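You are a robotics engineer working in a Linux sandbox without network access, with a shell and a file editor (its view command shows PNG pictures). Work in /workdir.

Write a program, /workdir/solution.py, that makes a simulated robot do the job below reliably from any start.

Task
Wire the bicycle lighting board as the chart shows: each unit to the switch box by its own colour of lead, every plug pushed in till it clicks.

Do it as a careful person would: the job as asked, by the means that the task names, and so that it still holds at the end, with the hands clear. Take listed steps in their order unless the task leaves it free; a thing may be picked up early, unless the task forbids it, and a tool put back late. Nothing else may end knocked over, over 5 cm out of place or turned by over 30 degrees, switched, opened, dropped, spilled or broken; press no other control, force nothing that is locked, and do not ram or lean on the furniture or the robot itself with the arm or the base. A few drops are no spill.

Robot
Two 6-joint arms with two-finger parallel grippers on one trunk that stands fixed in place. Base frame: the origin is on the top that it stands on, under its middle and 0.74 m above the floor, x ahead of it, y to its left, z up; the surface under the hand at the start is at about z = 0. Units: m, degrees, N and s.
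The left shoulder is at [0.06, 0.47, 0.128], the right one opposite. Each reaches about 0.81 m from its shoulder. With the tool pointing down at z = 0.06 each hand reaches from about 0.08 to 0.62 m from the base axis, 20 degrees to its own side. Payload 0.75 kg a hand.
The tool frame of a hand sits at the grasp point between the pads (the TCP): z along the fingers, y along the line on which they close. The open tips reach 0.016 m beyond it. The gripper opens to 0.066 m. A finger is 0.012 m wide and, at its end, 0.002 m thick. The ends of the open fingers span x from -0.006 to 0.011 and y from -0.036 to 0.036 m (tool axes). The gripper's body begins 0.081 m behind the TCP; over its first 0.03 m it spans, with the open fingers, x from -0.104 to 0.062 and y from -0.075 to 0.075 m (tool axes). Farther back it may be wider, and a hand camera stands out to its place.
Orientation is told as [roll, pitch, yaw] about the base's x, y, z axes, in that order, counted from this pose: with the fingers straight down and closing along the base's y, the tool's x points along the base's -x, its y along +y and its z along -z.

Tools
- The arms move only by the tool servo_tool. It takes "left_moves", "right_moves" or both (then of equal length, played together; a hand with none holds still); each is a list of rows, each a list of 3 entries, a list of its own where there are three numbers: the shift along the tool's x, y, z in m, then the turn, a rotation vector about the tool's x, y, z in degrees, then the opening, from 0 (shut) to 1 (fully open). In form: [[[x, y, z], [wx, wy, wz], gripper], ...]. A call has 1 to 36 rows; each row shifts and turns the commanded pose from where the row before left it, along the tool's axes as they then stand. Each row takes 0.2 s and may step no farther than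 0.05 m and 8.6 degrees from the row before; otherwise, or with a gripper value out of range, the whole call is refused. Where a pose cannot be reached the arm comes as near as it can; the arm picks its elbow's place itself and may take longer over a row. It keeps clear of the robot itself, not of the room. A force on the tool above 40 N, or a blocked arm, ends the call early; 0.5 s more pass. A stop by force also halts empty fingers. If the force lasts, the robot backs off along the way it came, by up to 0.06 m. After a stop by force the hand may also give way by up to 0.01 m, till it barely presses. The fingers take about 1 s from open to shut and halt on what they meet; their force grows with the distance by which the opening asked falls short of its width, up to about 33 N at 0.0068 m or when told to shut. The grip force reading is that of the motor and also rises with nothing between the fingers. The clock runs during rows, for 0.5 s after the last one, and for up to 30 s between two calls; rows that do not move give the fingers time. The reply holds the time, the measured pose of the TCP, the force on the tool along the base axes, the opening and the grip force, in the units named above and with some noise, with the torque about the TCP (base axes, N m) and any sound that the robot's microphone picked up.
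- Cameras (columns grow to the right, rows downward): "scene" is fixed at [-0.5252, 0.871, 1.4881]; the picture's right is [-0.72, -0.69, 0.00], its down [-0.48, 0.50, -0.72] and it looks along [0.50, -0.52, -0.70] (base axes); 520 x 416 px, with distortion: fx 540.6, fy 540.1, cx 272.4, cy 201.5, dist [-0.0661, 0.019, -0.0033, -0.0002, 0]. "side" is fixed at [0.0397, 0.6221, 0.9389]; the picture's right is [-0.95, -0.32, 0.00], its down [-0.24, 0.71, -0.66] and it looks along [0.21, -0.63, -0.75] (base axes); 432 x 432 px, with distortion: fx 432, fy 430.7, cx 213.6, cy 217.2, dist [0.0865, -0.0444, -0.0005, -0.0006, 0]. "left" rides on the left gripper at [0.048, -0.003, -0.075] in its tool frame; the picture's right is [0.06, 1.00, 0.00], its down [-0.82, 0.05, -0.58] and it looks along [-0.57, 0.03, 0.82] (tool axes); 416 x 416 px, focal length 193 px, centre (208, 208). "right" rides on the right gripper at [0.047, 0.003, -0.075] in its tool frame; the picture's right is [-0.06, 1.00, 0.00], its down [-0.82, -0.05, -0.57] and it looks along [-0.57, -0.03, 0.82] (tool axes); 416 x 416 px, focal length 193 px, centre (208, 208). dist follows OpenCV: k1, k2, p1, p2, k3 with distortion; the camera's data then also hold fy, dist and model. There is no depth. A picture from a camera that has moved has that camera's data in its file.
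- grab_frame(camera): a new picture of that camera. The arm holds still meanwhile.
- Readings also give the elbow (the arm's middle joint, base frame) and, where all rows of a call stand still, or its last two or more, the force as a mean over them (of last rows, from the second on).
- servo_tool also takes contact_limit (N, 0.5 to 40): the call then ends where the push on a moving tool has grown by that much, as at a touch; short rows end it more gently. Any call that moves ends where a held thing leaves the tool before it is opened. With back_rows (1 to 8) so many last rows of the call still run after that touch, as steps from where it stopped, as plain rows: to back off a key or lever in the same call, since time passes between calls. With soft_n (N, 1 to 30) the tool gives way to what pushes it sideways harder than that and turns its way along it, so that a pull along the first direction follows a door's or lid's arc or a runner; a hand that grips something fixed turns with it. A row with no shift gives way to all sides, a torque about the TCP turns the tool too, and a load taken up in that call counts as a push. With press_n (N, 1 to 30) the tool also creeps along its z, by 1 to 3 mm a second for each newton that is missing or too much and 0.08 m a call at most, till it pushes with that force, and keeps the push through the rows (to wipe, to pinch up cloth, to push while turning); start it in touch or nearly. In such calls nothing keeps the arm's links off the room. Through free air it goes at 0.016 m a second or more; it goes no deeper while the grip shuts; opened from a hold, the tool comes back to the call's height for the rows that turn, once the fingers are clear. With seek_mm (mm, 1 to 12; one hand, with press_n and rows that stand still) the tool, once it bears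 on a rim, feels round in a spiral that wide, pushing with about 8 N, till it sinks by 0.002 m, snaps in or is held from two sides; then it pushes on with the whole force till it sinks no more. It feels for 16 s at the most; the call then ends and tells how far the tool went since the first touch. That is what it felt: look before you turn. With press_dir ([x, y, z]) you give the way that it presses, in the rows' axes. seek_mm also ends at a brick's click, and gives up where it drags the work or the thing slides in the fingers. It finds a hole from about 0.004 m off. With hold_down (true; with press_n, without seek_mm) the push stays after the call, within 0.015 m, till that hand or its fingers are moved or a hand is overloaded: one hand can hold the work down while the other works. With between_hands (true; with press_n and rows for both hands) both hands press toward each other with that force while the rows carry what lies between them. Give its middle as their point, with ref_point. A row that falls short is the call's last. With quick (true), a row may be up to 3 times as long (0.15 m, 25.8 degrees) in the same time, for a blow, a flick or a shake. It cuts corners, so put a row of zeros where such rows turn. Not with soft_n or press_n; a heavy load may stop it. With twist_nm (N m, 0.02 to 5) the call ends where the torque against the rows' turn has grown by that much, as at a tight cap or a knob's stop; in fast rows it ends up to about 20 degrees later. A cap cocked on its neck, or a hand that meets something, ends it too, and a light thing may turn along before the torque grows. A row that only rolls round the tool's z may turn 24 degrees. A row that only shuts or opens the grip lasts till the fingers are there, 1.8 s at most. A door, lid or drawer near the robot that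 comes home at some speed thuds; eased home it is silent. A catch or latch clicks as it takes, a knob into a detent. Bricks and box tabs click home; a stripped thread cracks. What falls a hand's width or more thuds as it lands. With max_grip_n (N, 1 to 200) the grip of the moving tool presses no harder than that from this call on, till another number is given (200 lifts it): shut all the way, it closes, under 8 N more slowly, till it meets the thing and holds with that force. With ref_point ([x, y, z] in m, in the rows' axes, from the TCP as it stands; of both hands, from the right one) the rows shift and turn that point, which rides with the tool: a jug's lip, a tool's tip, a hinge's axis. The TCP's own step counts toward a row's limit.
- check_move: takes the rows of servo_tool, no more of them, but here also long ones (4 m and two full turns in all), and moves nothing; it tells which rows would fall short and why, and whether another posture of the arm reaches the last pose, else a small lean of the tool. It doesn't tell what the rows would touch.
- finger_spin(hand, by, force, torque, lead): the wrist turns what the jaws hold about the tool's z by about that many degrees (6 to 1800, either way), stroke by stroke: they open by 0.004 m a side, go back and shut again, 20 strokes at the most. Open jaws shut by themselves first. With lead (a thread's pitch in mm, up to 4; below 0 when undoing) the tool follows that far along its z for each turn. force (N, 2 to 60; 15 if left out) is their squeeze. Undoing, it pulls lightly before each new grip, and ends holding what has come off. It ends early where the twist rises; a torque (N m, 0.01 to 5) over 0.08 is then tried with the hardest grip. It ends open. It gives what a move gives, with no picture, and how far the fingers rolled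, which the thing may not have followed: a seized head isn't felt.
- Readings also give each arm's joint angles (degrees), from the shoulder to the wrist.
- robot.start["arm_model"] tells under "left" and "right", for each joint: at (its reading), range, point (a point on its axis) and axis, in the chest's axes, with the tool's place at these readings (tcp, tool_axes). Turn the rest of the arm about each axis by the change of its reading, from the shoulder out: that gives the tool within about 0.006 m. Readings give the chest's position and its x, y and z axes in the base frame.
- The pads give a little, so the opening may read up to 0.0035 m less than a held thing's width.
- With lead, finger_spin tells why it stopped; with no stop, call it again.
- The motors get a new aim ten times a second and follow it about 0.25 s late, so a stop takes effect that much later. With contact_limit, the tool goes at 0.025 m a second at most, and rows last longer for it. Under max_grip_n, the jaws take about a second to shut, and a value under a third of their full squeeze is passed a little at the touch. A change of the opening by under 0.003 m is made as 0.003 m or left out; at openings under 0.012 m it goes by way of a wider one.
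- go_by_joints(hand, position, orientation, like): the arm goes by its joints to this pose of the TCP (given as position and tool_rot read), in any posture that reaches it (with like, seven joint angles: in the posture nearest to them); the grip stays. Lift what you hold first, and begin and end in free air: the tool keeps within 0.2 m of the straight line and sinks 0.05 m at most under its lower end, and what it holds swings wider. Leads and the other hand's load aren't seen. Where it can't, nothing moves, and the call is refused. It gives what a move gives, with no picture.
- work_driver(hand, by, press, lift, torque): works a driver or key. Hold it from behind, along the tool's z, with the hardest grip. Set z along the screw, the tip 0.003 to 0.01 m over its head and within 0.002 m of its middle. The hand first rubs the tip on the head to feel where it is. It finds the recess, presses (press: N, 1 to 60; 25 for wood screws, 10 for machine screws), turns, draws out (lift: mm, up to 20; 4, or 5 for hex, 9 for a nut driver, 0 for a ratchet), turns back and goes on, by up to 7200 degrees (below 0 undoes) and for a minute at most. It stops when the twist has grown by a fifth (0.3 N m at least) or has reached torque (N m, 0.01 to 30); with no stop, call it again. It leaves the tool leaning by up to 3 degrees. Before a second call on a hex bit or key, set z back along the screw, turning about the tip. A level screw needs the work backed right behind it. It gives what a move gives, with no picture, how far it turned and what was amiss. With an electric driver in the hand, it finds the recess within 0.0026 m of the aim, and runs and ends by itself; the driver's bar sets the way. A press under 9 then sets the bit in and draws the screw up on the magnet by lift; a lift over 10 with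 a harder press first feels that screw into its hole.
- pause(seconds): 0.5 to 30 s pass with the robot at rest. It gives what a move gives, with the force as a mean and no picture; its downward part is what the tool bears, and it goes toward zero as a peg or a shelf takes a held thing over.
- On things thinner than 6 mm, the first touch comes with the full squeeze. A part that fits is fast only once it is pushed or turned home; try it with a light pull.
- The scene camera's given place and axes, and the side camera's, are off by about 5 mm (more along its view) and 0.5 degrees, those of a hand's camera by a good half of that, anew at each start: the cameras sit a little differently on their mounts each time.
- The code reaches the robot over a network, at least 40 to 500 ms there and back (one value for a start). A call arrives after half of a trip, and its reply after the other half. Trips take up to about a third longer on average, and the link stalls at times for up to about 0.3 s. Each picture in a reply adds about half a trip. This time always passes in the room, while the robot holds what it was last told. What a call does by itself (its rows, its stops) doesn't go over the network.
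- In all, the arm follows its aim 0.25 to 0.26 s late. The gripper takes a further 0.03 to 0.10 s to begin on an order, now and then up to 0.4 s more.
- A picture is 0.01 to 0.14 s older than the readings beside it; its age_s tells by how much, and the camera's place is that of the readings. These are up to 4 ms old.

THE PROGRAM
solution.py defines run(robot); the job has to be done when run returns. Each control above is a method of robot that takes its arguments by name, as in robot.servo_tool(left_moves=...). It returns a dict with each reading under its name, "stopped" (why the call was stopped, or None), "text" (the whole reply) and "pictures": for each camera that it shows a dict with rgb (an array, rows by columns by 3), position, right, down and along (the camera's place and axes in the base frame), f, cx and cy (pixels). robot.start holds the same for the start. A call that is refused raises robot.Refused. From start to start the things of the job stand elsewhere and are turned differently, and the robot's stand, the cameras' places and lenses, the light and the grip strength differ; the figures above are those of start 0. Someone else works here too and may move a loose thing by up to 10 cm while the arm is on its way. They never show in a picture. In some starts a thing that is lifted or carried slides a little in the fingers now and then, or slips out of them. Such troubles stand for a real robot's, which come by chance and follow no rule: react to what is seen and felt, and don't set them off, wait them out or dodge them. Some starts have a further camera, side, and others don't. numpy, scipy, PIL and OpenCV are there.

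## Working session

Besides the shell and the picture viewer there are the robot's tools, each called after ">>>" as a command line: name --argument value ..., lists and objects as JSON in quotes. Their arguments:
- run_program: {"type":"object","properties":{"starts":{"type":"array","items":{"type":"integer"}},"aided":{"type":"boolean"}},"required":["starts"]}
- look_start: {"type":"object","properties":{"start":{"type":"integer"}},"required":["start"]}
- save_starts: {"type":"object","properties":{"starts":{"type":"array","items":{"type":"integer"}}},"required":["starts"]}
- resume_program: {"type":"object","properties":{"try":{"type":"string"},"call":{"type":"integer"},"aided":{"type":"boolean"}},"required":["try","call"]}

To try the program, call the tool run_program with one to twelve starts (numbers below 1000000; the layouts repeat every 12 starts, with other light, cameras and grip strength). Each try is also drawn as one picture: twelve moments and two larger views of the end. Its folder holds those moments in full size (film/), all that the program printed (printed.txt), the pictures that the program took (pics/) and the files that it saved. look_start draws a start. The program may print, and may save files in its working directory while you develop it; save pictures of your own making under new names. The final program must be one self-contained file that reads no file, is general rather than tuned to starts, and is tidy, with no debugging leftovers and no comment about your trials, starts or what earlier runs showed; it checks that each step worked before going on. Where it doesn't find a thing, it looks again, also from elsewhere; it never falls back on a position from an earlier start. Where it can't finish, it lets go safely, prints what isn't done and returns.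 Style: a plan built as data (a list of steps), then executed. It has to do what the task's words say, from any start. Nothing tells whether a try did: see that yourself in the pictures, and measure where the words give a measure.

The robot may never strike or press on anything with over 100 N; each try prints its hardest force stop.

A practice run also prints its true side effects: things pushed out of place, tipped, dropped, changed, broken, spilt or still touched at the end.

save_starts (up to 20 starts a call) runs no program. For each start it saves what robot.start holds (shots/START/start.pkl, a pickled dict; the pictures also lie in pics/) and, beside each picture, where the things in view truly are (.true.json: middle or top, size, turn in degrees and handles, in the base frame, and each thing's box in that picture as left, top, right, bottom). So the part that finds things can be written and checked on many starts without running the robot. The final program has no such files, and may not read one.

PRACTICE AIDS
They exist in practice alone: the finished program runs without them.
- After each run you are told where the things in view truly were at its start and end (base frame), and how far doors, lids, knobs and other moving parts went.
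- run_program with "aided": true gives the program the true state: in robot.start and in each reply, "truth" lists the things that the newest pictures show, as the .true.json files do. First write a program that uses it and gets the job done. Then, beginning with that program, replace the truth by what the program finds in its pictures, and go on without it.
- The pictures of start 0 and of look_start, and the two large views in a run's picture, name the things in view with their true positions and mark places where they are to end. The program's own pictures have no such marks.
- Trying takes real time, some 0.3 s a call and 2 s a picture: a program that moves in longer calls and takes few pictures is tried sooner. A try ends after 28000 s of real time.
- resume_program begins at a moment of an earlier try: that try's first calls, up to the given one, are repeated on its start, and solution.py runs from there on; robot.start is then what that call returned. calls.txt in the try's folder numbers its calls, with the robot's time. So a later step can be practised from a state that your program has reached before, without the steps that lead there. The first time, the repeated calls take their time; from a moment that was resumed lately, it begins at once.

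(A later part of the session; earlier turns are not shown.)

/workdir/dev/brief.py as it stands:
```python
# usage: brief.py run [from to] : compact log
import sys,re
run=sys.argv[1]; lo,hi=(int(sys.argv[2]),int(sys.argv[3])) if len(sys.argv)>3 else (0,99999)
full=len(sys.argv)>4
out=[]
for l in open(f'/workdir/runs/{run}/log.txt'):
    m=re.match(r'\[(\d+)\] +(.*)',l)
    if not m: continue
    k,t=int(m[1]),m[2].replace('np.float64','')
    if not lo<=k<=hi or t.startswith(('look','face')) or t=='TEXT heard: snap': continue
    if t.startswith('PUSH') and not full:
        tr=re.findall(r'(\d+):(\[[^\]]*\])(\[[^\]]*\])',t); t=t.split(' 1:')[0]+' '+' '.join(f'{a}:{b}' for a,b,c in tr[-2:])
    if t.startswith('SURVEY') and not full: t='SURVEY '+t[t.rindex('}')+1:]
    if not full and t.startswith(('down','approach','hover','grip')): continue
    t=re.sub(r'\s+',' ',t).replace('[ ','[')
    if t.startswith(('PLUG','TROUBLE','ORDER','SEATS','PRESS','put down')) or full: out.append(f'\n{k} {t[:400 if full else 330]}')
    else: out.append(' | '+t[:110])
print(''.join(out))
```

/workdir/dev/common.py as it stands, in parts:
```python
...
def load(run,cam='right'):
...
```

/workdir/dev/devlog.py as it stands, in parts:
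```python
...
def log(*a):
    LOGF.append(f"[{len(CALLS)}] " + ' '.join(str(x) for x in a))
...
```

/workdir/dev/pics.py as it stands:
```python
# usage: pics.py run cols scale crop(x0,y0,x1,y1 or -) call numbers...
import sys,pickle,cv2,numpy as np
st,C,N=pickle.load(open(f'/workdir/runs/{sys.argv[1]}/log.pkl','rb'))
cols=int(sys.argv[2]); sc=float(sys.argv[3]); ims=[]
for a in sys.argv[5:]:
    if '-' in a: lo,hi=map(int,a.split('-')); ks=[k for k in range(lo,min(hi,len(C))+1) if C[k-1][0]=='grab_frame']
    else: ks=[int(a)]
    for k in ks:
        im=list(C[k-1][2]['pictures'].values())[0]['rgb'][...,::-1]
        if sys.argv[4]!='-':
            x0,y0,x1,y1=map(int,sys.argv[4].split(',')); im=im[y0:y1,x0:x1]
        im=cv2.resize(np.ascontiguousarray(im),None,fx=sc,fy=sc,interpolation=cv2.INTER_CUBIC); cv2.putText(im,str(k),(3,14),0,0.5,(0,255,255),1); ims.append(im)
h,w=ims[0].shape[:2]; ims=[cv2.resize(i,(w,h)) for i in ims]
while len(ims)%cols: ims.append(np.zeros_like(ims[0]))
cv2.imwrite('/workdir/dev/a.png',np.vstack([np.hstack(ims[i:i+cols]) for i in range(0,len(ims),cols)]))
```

```bash
cd /workdir; python3 dev/brief.py 014_start14 | cut -c1-420
```

```text
 | SURVEY [('red', 'yellow')]
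29 ORDER ['black', 'red', 'white', 'yellow', 'blue'] | crowd [0, 0]
43 put down blue [-235. 215.] 0 | crowd [0, 0]
65 put down blue [-235. 155.] 0 | SURVEY [('red', 'yellow')]
85 PLUG black DYNAMO | crowd [0, 0] | crowd [0, 0] | in hand [1.4 0.6] -4.5 0.39 0.0104 | in hand [2.2 0.5] -3.0 0.34 0.0104 | PUSH True 11.8 17:[5.5 -0.1 -0.2] 19:[9.6 -0.6 1.6]
123 PLUG black DYN | crowd [0, 0] | crowd [0, 0] | in hand [1.9 0.6] -2.5 0.44 0.0106 | in hand [2.1 0.6] -4.7 0.23 0.0106 | PUSH True 10.3 13:[5.8 -0.2 -0.4] 15:[8.2 -0.5 -0.2] | SURVEY [('red', 'yellow')]
167 PLUG red BATTERY | crowd [0, 0] | crowd [0, 0] | in hand [1.4 0.6] -3.3 0.45 0.0106 | in hand [1.4 0.6] -3.9 0.41 0.0106 | PUSH True 10.6 15:[4.7 0. -1. ] 17:[9.2 -0.5 3. ]
211 PLUG red BATT | crowd [0, 29] | crowd [0, 29]
225 TROUBLE the fingers missed a red plug | SURVEY [('red', 'white')]
239 ORDER ['red', 'white', 'yellow', 'blue']
239 PLUG red BATT | crowd [0, 76] | crowd [0, 76]
250 TROUBLE the fingers missed a red plug | TEXT heard: thud | SURVEY [('red', 'white')]
264 ORDER ['red', 'white', 'yellow', 'blue']
264 PLUG red BATT | crowd [0, 0] | in hand [3. 0.6] -4.6 0.45 0.0106 | in hand [3.6 0.5] -2.5 0.39 0.0106 | PUSH True 11.4 13:[3.5 -0.1 -0.2] 15:[7.8 -0.1 -0.4] | SURVEY [] | crowd [117, 0]
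322 put down yellow [-265. -105.] 17 | SURVEY []
342 PLUG white HORN UNIT | crowd [0, 0] | crowd [0, 0] | in hand [0.8 0.5] 0.0 0.49 0.0104 | in hand [0.2 0.6] -0.6 0.33 0.0105 | PUSH True 9.5 11:[5.8 0. -0. ] 13:[9.3 -0. 0.2]
377 PLUG white HORN | crowd [0, 0] | crowd [0, 0] | in hand [2.1 0.6] -1.0 0.36 0.0106 | in hand [1.4 0.5] 0.8 0.37 0.0106 | PUSH True 9.7 9:[4.9 -0.4 -0.3] 11:[8.3 -0.2 -0.3] | SURVEY []
419 PLUG yellow HEAD | crowd [0, 0] | crowd [0, 0] | in hand [0.7 0.5] -2.9 0.4 0.0104 | in hand [1.5 0.4] -0.7 0.37 0.0104 | PUSH True 11.4 11:[5.5 -0.1 -0.9] 13:[9.9 -0.1 -0.6]
455 PLUG yellow HEADLAMP | crowd [0, 0] | crowd [0, 0]
469 put down yellow [-165. -105.] 159 | crowd [0, 0] | crowd [0, 0] | in hand [2.1 0.4] -1.6 0.46 0.0106 | in hand [2.5 0.4] -0.6 0.38 0.0106 | PUSH True 10.5 11:[4.9 -0.3 -0.1] 13:[8. -0.3 -0.4] | SURVEY []
521 PLUG blue TAIL LAMP | crowd [0, 0] | crowd [0, 0] | in hand [1.1 0.5] -4.5 0.49 0.0104 | in hand [1.1 0.5] -5.4 0.48 0.0104 | PUSH True 11.4 13:[8.9 -0.1 -0. ] 15:[10.3 -0.1 -0.1]
559 PLUG blue TAIL | crowd [0, 0] | crowd [0, 0] | in hand [2.9 0.4] -2.4 0.48 0.0106 | in hand [3. 0.4] -4.1 0.47 0.0106 | PUSH True 11.4 11:[4.5 0.1 -0.5] 13:[8.4 -0. -0.2]
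596 SEATS {'HORN UNIT': ((0.5), 0.78), 'HEADLAMP': ((1.5), 0.6), 'TAIL LAMP': ((0.0), 0.65), 'DYN': ((-1.0), 0.74), 'BATT': ((0.0), 0.57), 'HORN': ((1.0), 0.75), 'HEAD': ((0.5), 0.57), 'TAIL': ((0.0), 0.62), 'DYNAMO': ((0.0), 0.7), 'BATTERY': ((1.0), 0.53)}
```

```bash
cd /workdir; python3 dev/pics.py 014_start18 4 0.9 - 186-303; python3 dev/brief.py 014_start18 186 321 full | cut -c1-500
```

```text
186 PLUG red BATT
188 crowd [58, 0]
188 crowd [58, 0]
190 hover red [-123. -139.] -73 [-0.3 1.1] 1 0.51
197 down [-0.1 -0.5 -0.5] [-0.9 0. 1.8] aside [-33. -11. -0.] [-72. 20. 0.]
199 grip 0.0105 [-3.7 0. 13.4] 20.1
200 put down red [-75. -145.] -43
210 crowd [0, 0]
210 crowd [0, 0]
212 hover red [-79. -142.] -77 [-0. 0.3] 1 0.5
219 down [-0.2 0.6 0.8] [-0.4 0. 10.1] aside [0. 0. 0.] [-76. 20. 10.]
221 grip 0.0105 [-5. 0. 15.9] 20.2
223 in hand [1.9 1.2] -7.4 0.39 0.0105
225 in hand [3.1 1.3] -4.8 0.35 0.0101
229 approach BATT [-5.3 0.9 -0.5]
242 PUSH False 11.6 1:[-1.5 -1.3 -0.3][-1 2 0] 3:[1.5 -0. 0.7][-8 -7 2] 5:[2.4 0.1 -0.1][-12 -7 2] 7:[2.9 0.3 -0.5][-13 -7 1] 9:[3.1 0.3 -0.5][-12 -5 2] 11:[3.4 0.4 -0.5][-15 -4 0] 13:[3.6 0.5 -0.5][-14 -3 0] 15:[4. 0.7 -0.4][-13 3 1] 17:[4.1 0.7 -0.1][-17 -1 -1] 19:[4.2 0.9 0. ][-18 0 0] 22:[5.2 0.8 0.5][-21 -4 -1] 25:[6.4 1. 1.1][-25 -6 -3] 28:[8.4 1.4 1.9][-30 -8 0]
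249 SEATS {'DYN': ((-0.5), 0.77), 'BATTERY': ((1.0), 0.55), 'BATT': ((6.0), 0.67), 'DYNAMO': ((-0.5), 0.71)}
255 PRESS BATT 0.006 0.0
268 PUSH False 39.8 1:[7.1 -2.8 -0.7][-4 -6 0] 3:[13. -4.9 -0.1][-4 -4 1] 5:[25.2 -6.9 1.9][-3 -4 0] 7:[39.8 -12.5 1.6][-5 -6 0] 9:[39.8 -7.6 -1.2][-21 -14 7] 11:[39.8 -6.4 -1.6][-19 -10 8] 13:[39.7 -6.3 -1.6][-24 -11 9] 15:[39.7 -6.1 -1.8][-26 -14 8] 17:[39.7 -6. -1.8][-27 -13 2] 19:[39.7 -5.9 -1.9][-28 -14 1] 22:[39.6 -5.6 -1.8][-26 -6 4] 25:[39.8 -5.9 -1.8][-33 -11 -2] 28:[39.8 -5.6 -1.8][-37 -11 -
273 SEATS {'BATT': ((11.0), 0.42)}
279 PRESS BATT 0.011 0.0
292 TEXT stopped in row 3 (right hand): the force on the tool passed its limit at 41 N (the readings are from after the stop); the commanded pose is now the measured one
292 PUSH False 39.9 1:[2.7 -1.8 0.3][-4 -6 0] 3:[9.3 -4.4 0.9][-3 -6 0] 5:[18.2 -6.6 0.9][-5 -6 -1] 7:[30.4 -9.3 1.2][-5 -6 0] 9:[39.7 -10. 1.5][-11 -8 3] 11:[39.9 -5.1 -1.5][-23 -15 7] 13:[39.8 -4.8 -1.6][-26 -15 6] 15:[39.8 -4.6 -1.7][-23 -10 8] 17:[39.8 -4.5 -1.4][-20 -5 10] 19:[39.8 -4.5 -1.3][-23 -5 7] 22:[39.9 -4.3 -1.3][-27 -8 8] 25:[39.9 -4.1 -1.2][-35 -14 5] 28:[39.9 -4.8 -1. ][-4 -5 -1]
297 SEATS {'BATT': ((11.0), 0.37)}
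303 PRESS BATT 0.011 0.0
316 TEXT stopped in row 4 (right hand): the force on the tool passed its limit at 40 N (the readings are from after the stop); the commanded pose is now the measured one
316 PUSH False 39.8 1:[3.5 -2.8 -0.8][-2 -3 0] 3:[8.6 -3.6 0.1][-4 -5 1] 5:[19. -8.3 0.4][-4 -4 0] 7:[32. -9.8 1.5][-4 -5 0] 9:[40. -8.2 0.3][-12 -10 4] 11:[39.8 -7.1 -0.8][-23 -16 8] 13:[39.8 -6.5 -1. ][-27 -15 9] 15:[39.8 -6.4 -1. ][-28 -15 10] 17:[39.8 -6.3 -1. ][-29 -16 6] 19:[39.7 -6.1 -1.4][-28 -10 8] 22:[39.6 -6. -1.4][-29 -9 9] 25:[39.6 -5.8 -1.4][-33 -11 8] 28:[39.8 -6.7 -0.6][-4 -5 -1]
321 SEATS {'BATT': ((11.0), 0.39)}
```

View /workdir/dev/a.png

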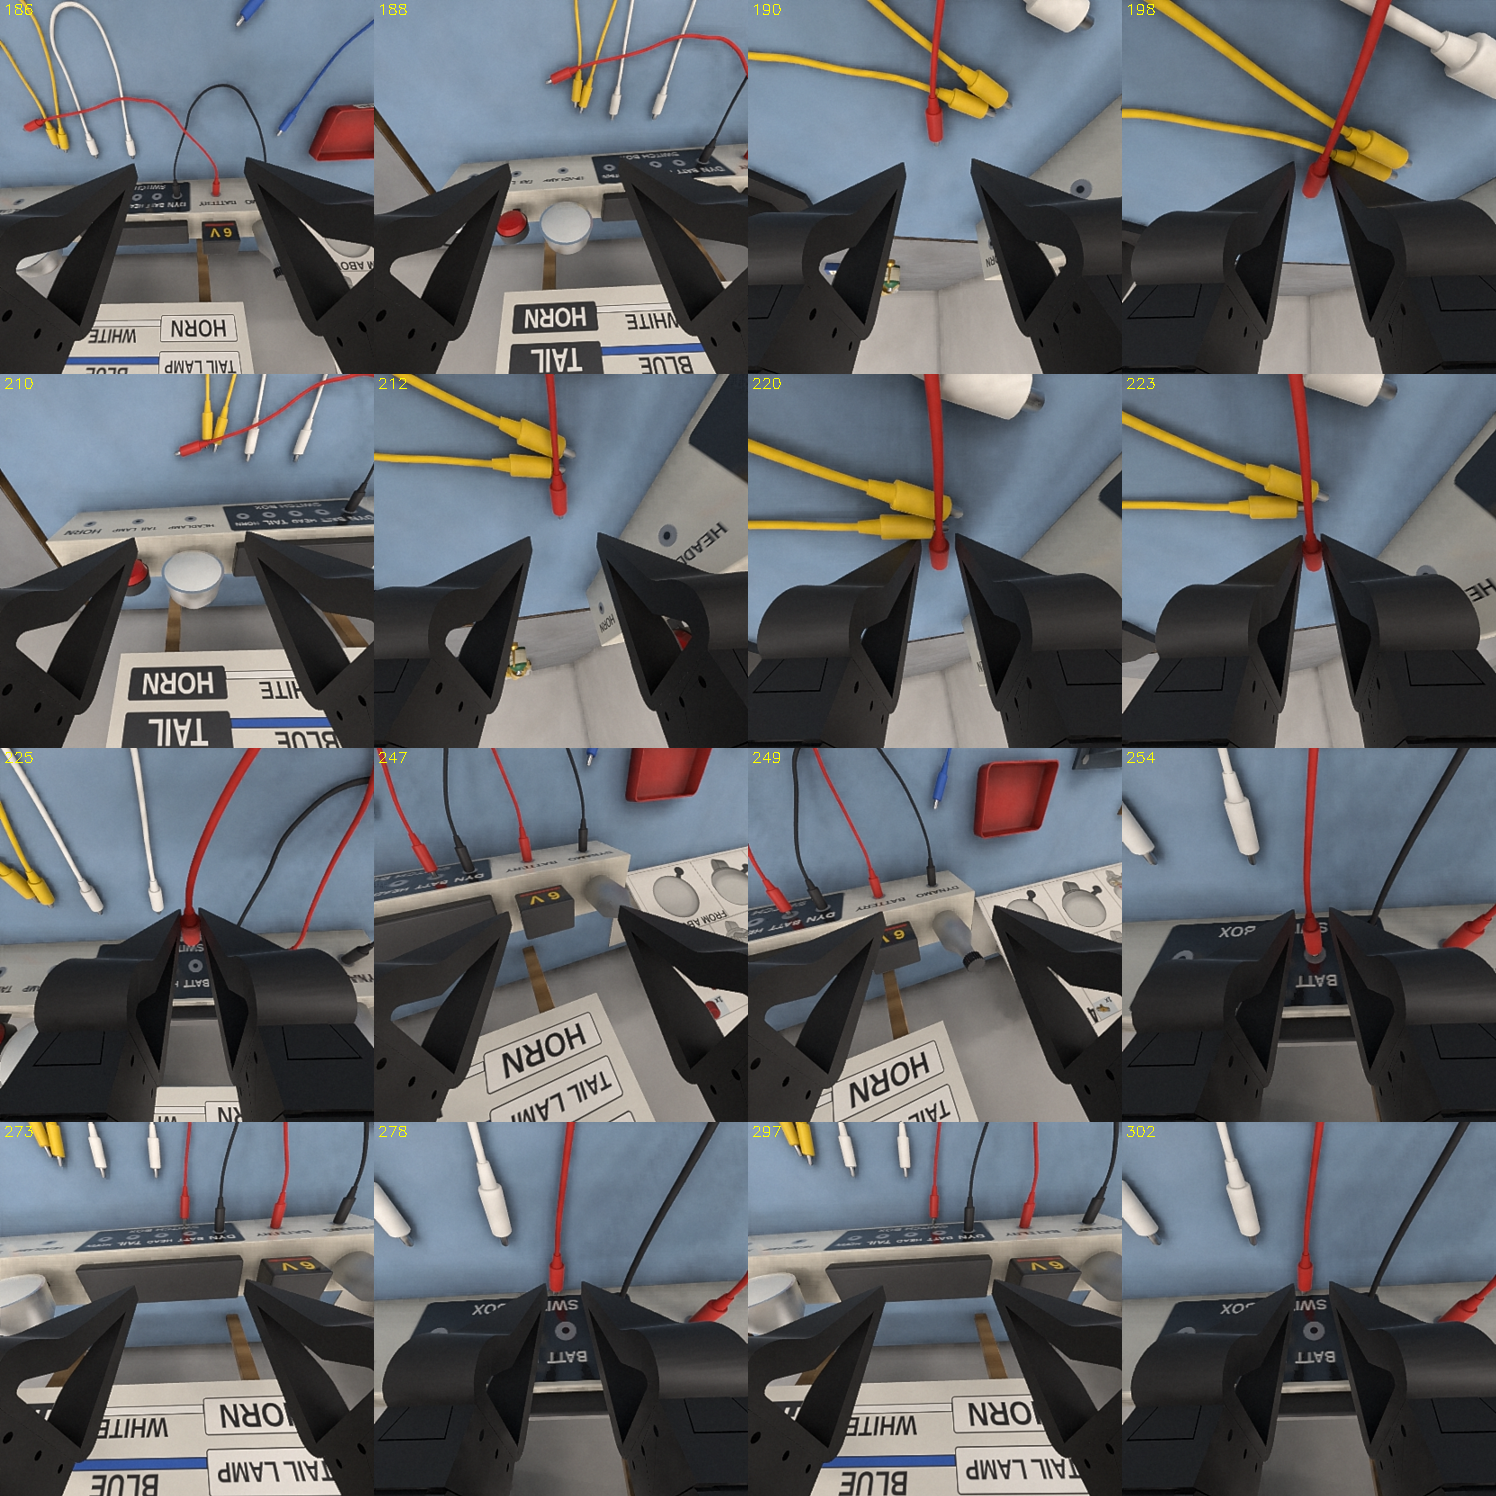

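```bash
cd /workdir; python3 dev/pics.py 014_start14 4 0.9 0,0,416,260 209-280; python3 dev/brief.py 014_start14 211 280 full | cut -c1-200; cp dev/a.png dev/b.png; python3 dev/pics.py 014_start12 4 0.9 0,0,416,260 416-475; python3 dev/brief.py 014_start12 416 475 full | cut -c1-200
```

```text
211 PLUG red BATT
213 crowd [0, 29]
213 crowd [0, 29]
215 hover red [-118. -131.] -87 [-0.3 0.3] 2 0.48
222 down [0.9 0.4 1.3] [0.7 -0.5 5.1] aside [25. 2. 0.] [-84. 20. 0.]
224 grip 0.0 [-3.8 0. 15.2] 20.3
225 TROUBLE the fingers missed a red plug
239 SURVEY {'red': [(-133, -122, -93)], 'yellow': [(-154, -93, 20), (-149, -109, 42)], 'blue': [(-208, 165, 28), (-227, 224, 29)], 'white': [(-73, -79, 2), (-81, -15, 7)]} [('red', 'white')]
239 ORDER ['red', 'white', 'yellow', 'blue']
239 PLUG red BATT
241 crowd [0, 76]
241 crowd [0, 76]
243 hover red [-133. -124.] -93 [-0.2 0.5] -1 0.48
247 down [3.1 -0.8 8.3] [3.6 -2.7 14.9] aside [25. -2. 0.] [-94. 20. 0.]
249 grip 0.0 [-3. 0. 21.1] 20.0
250 TROUBLE the fingers missed a red plug
253 TEXT heard: thud
264 SURVEY {'red': [(-128, -102, -82)], 'yellow': [(-166, -93, 27), (-160, -110, 48)], 'blue': [(-208, 165, 28), (-227, 224, 29)], 'white': [(-74, -79, 0), (-81, -15, 7)]} [('red', 'white')]
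264 ORDER ['red', 'white', 'yellow', 'blue']
264 PLUG red BATT
266 crowd [0, 0]
268 hover red [-128. -104.] -83 [-0.1 0.3] 0 0.5
275 down [0.7 1.4 1.2] [1.5 4.1 9.6] aside [0. 0. 0.] [-83. 20. 0.]
277 grip 0.0106 [-4.7 0. 15.6] 20.1
279 in hand [3. 0.6] -4.6 0.45 0.0106

418 PLUG red BATT
420 crowd [12, 86]
420 crowd [12, 86]
422 hover red [-135. -129.] -65 [-0.3 0.1] 1 0.46
426 down [5.7 2.1 11.8] [0.5 -0.1 26.7] aside [-32. -15. -0.] [-64. 20. 0.]
428 grip 0.0 [-3.4 -0. 16.6] 20.1
429 TROUBLE the fingers missed a red plug
443 SURVEY {'red': [(-129, -117, -75)], 'white': [(-235, 14, -14), (-241, -45, -9)]} []
443 ORDER ['red', 'white']
443 PLUG red BATT
445 crowd [9, 144]
445 crowd [9, 144]
447 hover red [-129. -118.] -75 [-0.3 -0.3] 0 0.47
454 down [0.7 1.3 3. ] [-1.1 -1. 15.1] aside [-34. -9. -0.] [-74. 20. 0.]
456 grip 0.0107 [-4.4 0. 15.4] 19.8
457 put down red [-175. -95.] -45
458 TROUBLE the hand fell short of its goal
458 put down red [-175. -95.] -48
459 TEXT heard: pop
472 SEATS {'HEADLAMP': ((0.5), 0.58), 'TAIL LAMP': ((1.0), 0.67), 'HEAD': ((0.0), 0.58), 'TAIL': ((-2.5), 0.0), 'DYN': ((-0.5), 0.73), 'DYNAMO': ((-1.0), 0.71), 'BATTERY': ((0.5), 0.53)}
472 TROUBLE no plug is in TAIL
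```

View /workdir/dev/b.png

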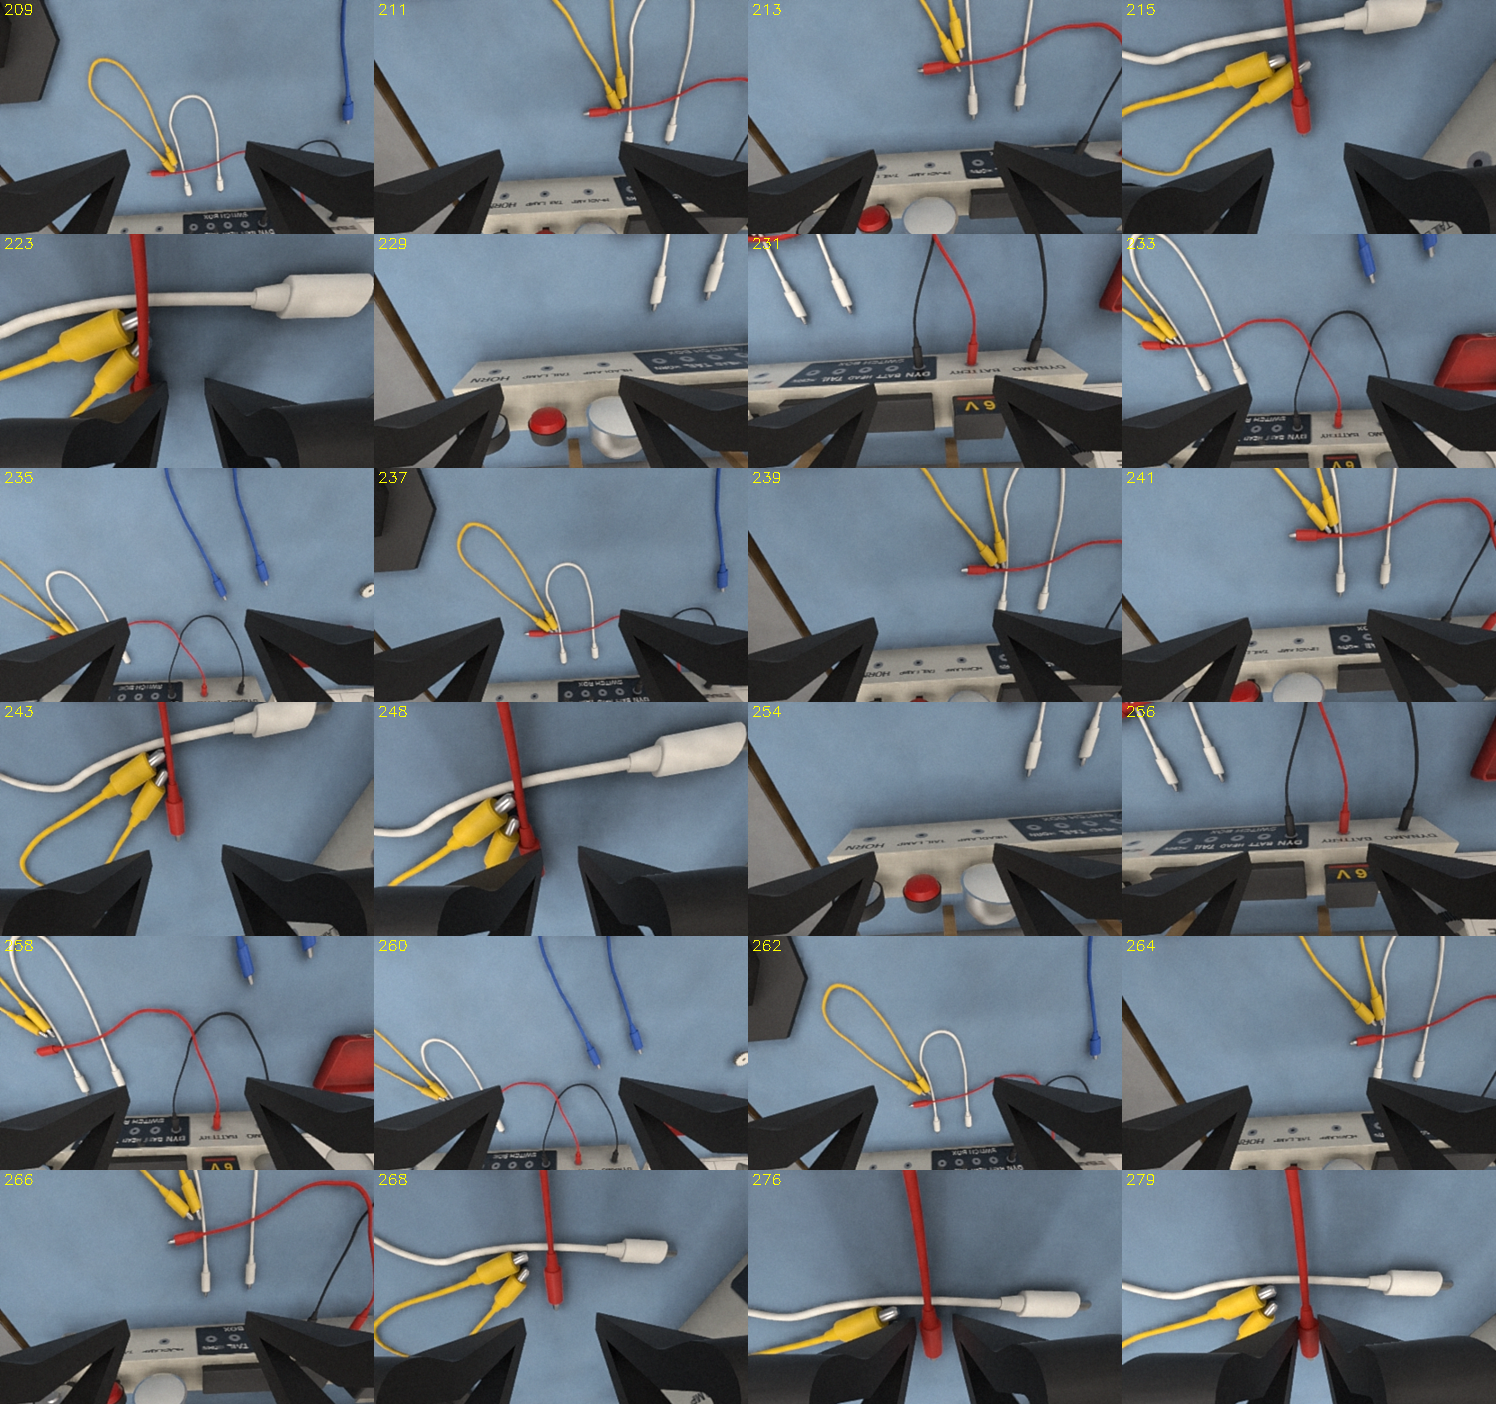

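View /workdir/dev/a.png

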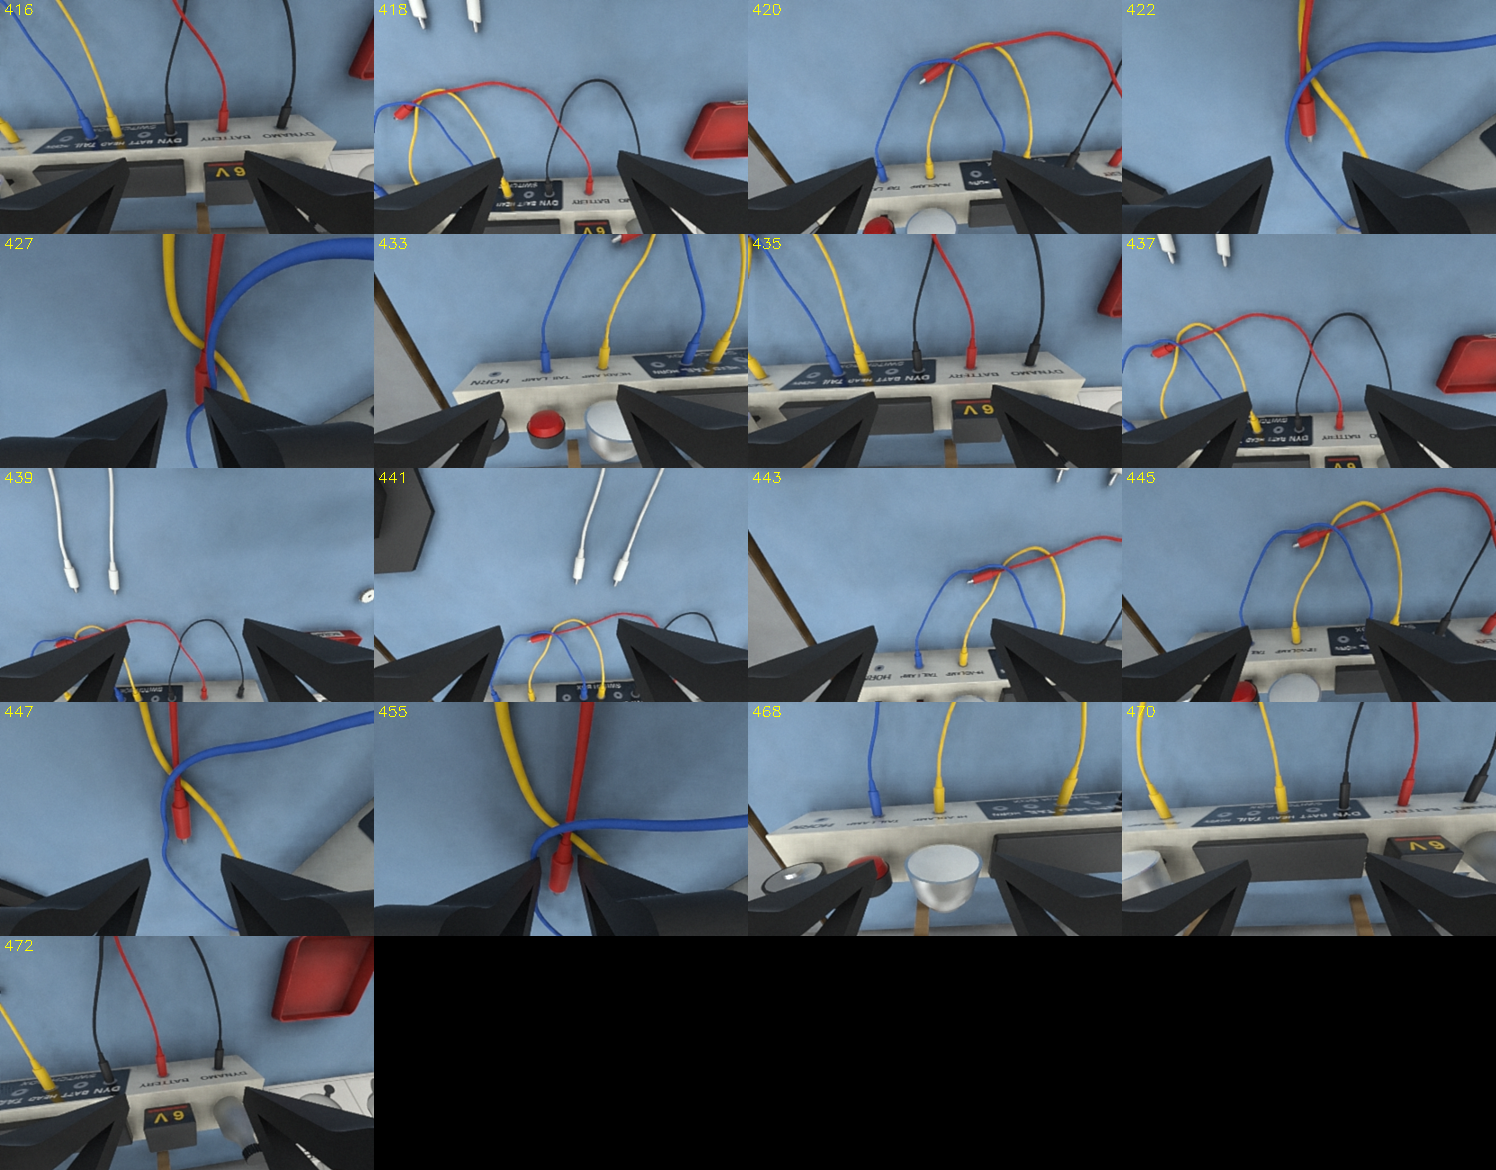

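```bash
cd /workdir; cat dev/t17.py; cat dev/lib.py; python3 dev/t17.py 2>&1 | cut -c1-330
```

```text
from mosaic import *
for s in range(12):
    st,C,N=pickle.load(open(f'/workdir/runs/012_start{s}/log.pkl','rb'))
    g=Ground(); g.leave_out(np.array([-0.35,-0.315]),0.125)
    for n,kind,k in N:
        if kind=='survey': g.update(cam_of(k['cam']),{})
    face=0.4215+(0.05 if s in (7,9) else 0)
    plugs={c:[np.array([t['centre'][0]-face,t['centre'][1]+0.156,0.006,np.radians(t['yaw']-90),0]) for t in st['truth'] if t['name']==c+' plug'] for c in COLOURS}
    pins=sorted({(u,l) for u,l,p in g.crossings() if any(np.linalg.norm(q[:2]-p)<0.11 for q in plugs[l])})
    order=min(permutations(COLOURS),key=lambda o:effort(o,WIRING,plugs,pins))
    out=[]; P=dict(plugs); pn=pins
    for colour in order:
        for other,plug in in_the_way(colour,WIRING[colour],P,pn):
            P[other]=[np.array([PARK_X,max(plug[1],-0.15),0.006,0,0]) if e is plug else e for e in P[other]]; pn=[p for p in pn if p[0]!=other]; out.append(f'({other[:3]} {plug[1]*1e3:.0f})')
        P[colour]=[]; pn=[p for p in pn if colour not in p]; out.append(colour.upper())
    print(s,pins,' '.join(out))
import glob,pickle,sys,time,os
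_d=os.path.dirname(os.path.abspath(__file__))
for _f in sorted(glob.glob(_d+'/p[0-9]*_*.py')): exec(compile(open(_f).read(),_f,'exec'))
np.set_printoptions(precision=4,suppress=True,linewidth=170)
def rpy(r): return Rotation.from_euler('xyz',r,degrees=True).as_matrix()@DOWN
def load_old(run,hand='right'):
    L=pickle.load(open(f'runs/{run}/log.pkl','rb')); st=L[0][1]; last=st; out=[]; ch=Chain(st,hand)
    for e in L[1:]:
        if 'right_position' in e[2]: last=e[2]
        if e[0]=='grab_frame' and e[1]['camera']==hand:
            p=e[2]['pictures'][hand]; q=ch.inverse(np.array(last[hand+'_position']),rpy(last[hand+'_tool_rot']),np.radians(last[hand+'_joint angles'])[JOINTS])
            t,R=ch.forward(q); Rc=orthonormal(np.stack([p['right'],p['down'],p['along']],1))
            out.append((q,Camera(p['rgb'],R.T@(p['position']-t),R.T@Rc,p['f'],np.array([p['cx'],p['cy']])-0.5)))
    return st,ch,out
def log(*a): print(*a)
def note(*a,**k): pass
0 [('blue', 'black')] (whi 15) (whi -39) YELLOW BLUE BLACK RED WHITE
1 [] (blu 202) (blu 138) BLACK RED (whi -8) (whi -70) YELLOW BLUE WHITE
2 [('red', 'yellow')] (blu 217) (blu 154) BLACK RED (yel -103) (yel -165) WHITE YELLOW BLUE
3 [('red', 'yellow')] (blu 193) (blu 135) BLACK RED (yel -101) (yel -165) WHITE YELLOW BLUE
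4 [] (bla 104) (bla 40) (whi 9) RED (whi -54) YELLOW BLUE BLACK WHITE
5 [] (whi 7) (whi -56) YELLOW BLUE BLACK RED WHITE
6 [('white', 'yellow')] (blu 189) BLACK RED (whi 1) (whi -63) YELLOW BLUE WHITE
7 [] (bla 92) (bla 38) RED WHITE YELLOW BLUE BLACK
8 [] (blu 155) (blu 92) BLACK (whi 9) RED (yel -157) WHITE YELLOW BLUE
9 [('white', 'yellow')] (blu 186) BLACK (whi 17) RED (yel -99) WHITE YELLOW BLUE
10 [('blue', 'black'), ('white', 'black')] (whi -12) (whi -70) YELLOW BLUE BLACK RED WHITE
11 [] (whi -2) (whi -66) YELLOW BLUE BLACK RED WHITE
```

```bash
cd /workdir; cat > dev/t18.py <<'E'
from mosaic import *
import matplotlib
E
cat dev/mosaic.py; python3 - <<'E'
import pickle,numpy as np
for s in range(12):
    st,C,N=pickle.load(open(f'/workdir/runs/012_start{s}/log.pkl','rb'))
    face=0.4215+(0.05 if s in (7,9) else 0)
    print(s,' '.join(c[:3]+':'+' '.join(f"({(t['centre'][0]-face)*1e3:.0f},{(t['centre'][1]+0.156)*1e3:.0f},{(t['yaw']-90+180)%360-180:.0f})" for t in sorted(st['truth'],key=lambda t:-t['centre'][1]) if t['name']==c+' plug') for c in ['blue','black','white','yellow','red']))
E
```

```text
import sys
sys.path.insert(0,'/workdir/dev')
from lib import *
def cam_of(d): return Camera(d['rgb'],d['position'],d['rot'],d['focal'],d['centre'])
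def mosaic(cams,cell=0.002):
    x,y=np.meshgrid(np.arange(0.02,-0.44,-cell),np.arange(0.36,-0.44,-cell),indexing='ij')
    P=np.stack([x,y,np.full_like(x,0.003)],-1); out=np.zeros(x.shape+(3,),np.float32); best=np.full(x.shape,1e9)
    for c in cams:
        px=c.project(P); ok=c.sees(P,1)&(px[...,1]<TIP_ROW)
        d=np.linalg.norm(P-c.position,axis=-1); use=ok&(d<best); best[use]=d[use]
        out[use]=c.sample(c.rgb.astype(np.float32),P)[use]
    im=np.ascontiguousarray(out[...,::-1].clip(0,255).astype(np.uint8))
    for n,sy in SOCKETS.items(): cv2.circle(im,(int((0.36-sy)/cell),int(0.02/cell)),3,(0,255,0),-1)
    for gx in (-0.1,-0.2,-0.3,-0.4): cv2.line(im,(0,int((0.02-gx)/cell)),(8,int((0.02-gx)/cell)),(0,255,255),1)
    return im
if __name__=='__main__':
    ims=[]
    for run in sys.argv[2:]:
        st,C,N=pickle.load(open(f'/workdir/runs/{run}/log.pkl','rb'))
        im=mosaic([cam_of(k['cam']) for n,kind,k in N if kind=='survey'][-6:]); cv2.putText(im,run,(3,225),0,0.4,(0,255,255),1); ims.append(im)
    cols=int(sys.argv[1])
    while len(ims)%cols: ims.append(np.zeros_like(ims[0]))
    cv2.imwrite('/workdir/dev/a.png',np.vstack([np.hstack(ims[i:i+cols]) for i in range(0,len(ims),cols)]))
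0 blu:(-142,235,8) (-136,171,8) bla:(-54,177,-25) (-81,119,-25) whi:(-83,15,-33) (-118,-39,-33) yel:(-116,-99,-7) (-124,-162,-7) red:(-62,-263,1) (-62,-327,1)
1 blu:(-140,202,9) (-130,138,9) bla:(-140,95,9) (-134,32,4) whi:(-148,-8,0) (-136,-70,-3) yel:(-99,-105,14) (-84,-167,14) red:(-47,-230,-8) (-56,-293,-8)
2 blu:(-110,217,8) (-101,154,8) bla:(-134,108,11) (-122,45,11) whi:(-89,-14,7) (-81,-77,7) yel:(-156,-103,17) (-138,-165,16) red:(-72,-127,10) (-60,-191,10)
3 blu:(-151,193,-25) (-178,135,-25) bla:(-60,95,7) (-51,32,7) whi:(-97,-3,9) (-87,-66,9) yel:(-130,-101,1) (-130,-165,1) red:(-57,-140,3) (-57,-204,4)
4 blu:(-109,239,21) (-87,179,21) bla:(-145,104,8) (-136,40,7) whi:(-54,9,-10) (-66,-54,-10) yel:(-151,-99,8) (-142,-162,8) red:(-62,-203,-3) (-66,-267,-3)
5 blu:(-115,197,-28) (-145,140,-28) bla:(-77,120,18) (-56,59,19) whi:(-130,7,-4) (-136,-56,-7) yel:(-142,-91,5) (-138,-154,5) red:(-55,-268,-14) (-70,-330,-14)
6 blu:(-102,248,-22) (-126,189,-22) bla:(-106,113,2) (-104,49,2) whi:(-86,1,-4) (-90,-63,-4) yel:(-104,-107,-18) (-124,-168,-18) red:(-46,-238,-2) (-48,-302,-2)
7 blu:(-87,226,-30) (-120,171,-30) bla:(-129,92,-33) (-164,38,-33) whi:(-47,-2,0) (-47,-66,0) yel:(-153,-37,-25) (-180,-95,-25) red:(-88,-248,-18) (-108,-309,-18)
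8 blu:(-186,155,-7) (-193,92,-7) bla:(-78,121,4) (-74,57,4) whi:(-54,9,-5) (-60,-55,-5) yel:(-162,-97,20) (-140,-157,20) red:(-94,-220,28) (-64,-277,28)
9 blu:(-51,250,-2) (-54,186,-2) bla:(-101,105,-29) (-132,49,-29) whi:(-62,17,-5) (-68,-47,-5) yel:(-140,-39,23) (-118,-99,18) red:(-67,-167,-18) (-86,-229,-18)
10 blu:(-158,145,-7) (-166,82,-7) bla:(-76,114,12) (-64,52,10) whi:(-64,-12,-20) (-88,-70,-25) yel:(-126,-128,-1) (-128,-192,-1) red:(-92,-250,32) (-60,-305,32)
11 blu:(-128,243,24) (-102,184,24) bla:(-89,107,15) (-74,45,15) whi:(-128,-2,-2) (-132,-66,-4) yel:(-48,-128,-1) (-49,-192,-1) red:(-70,-265,8) (-62,-329,8)
```

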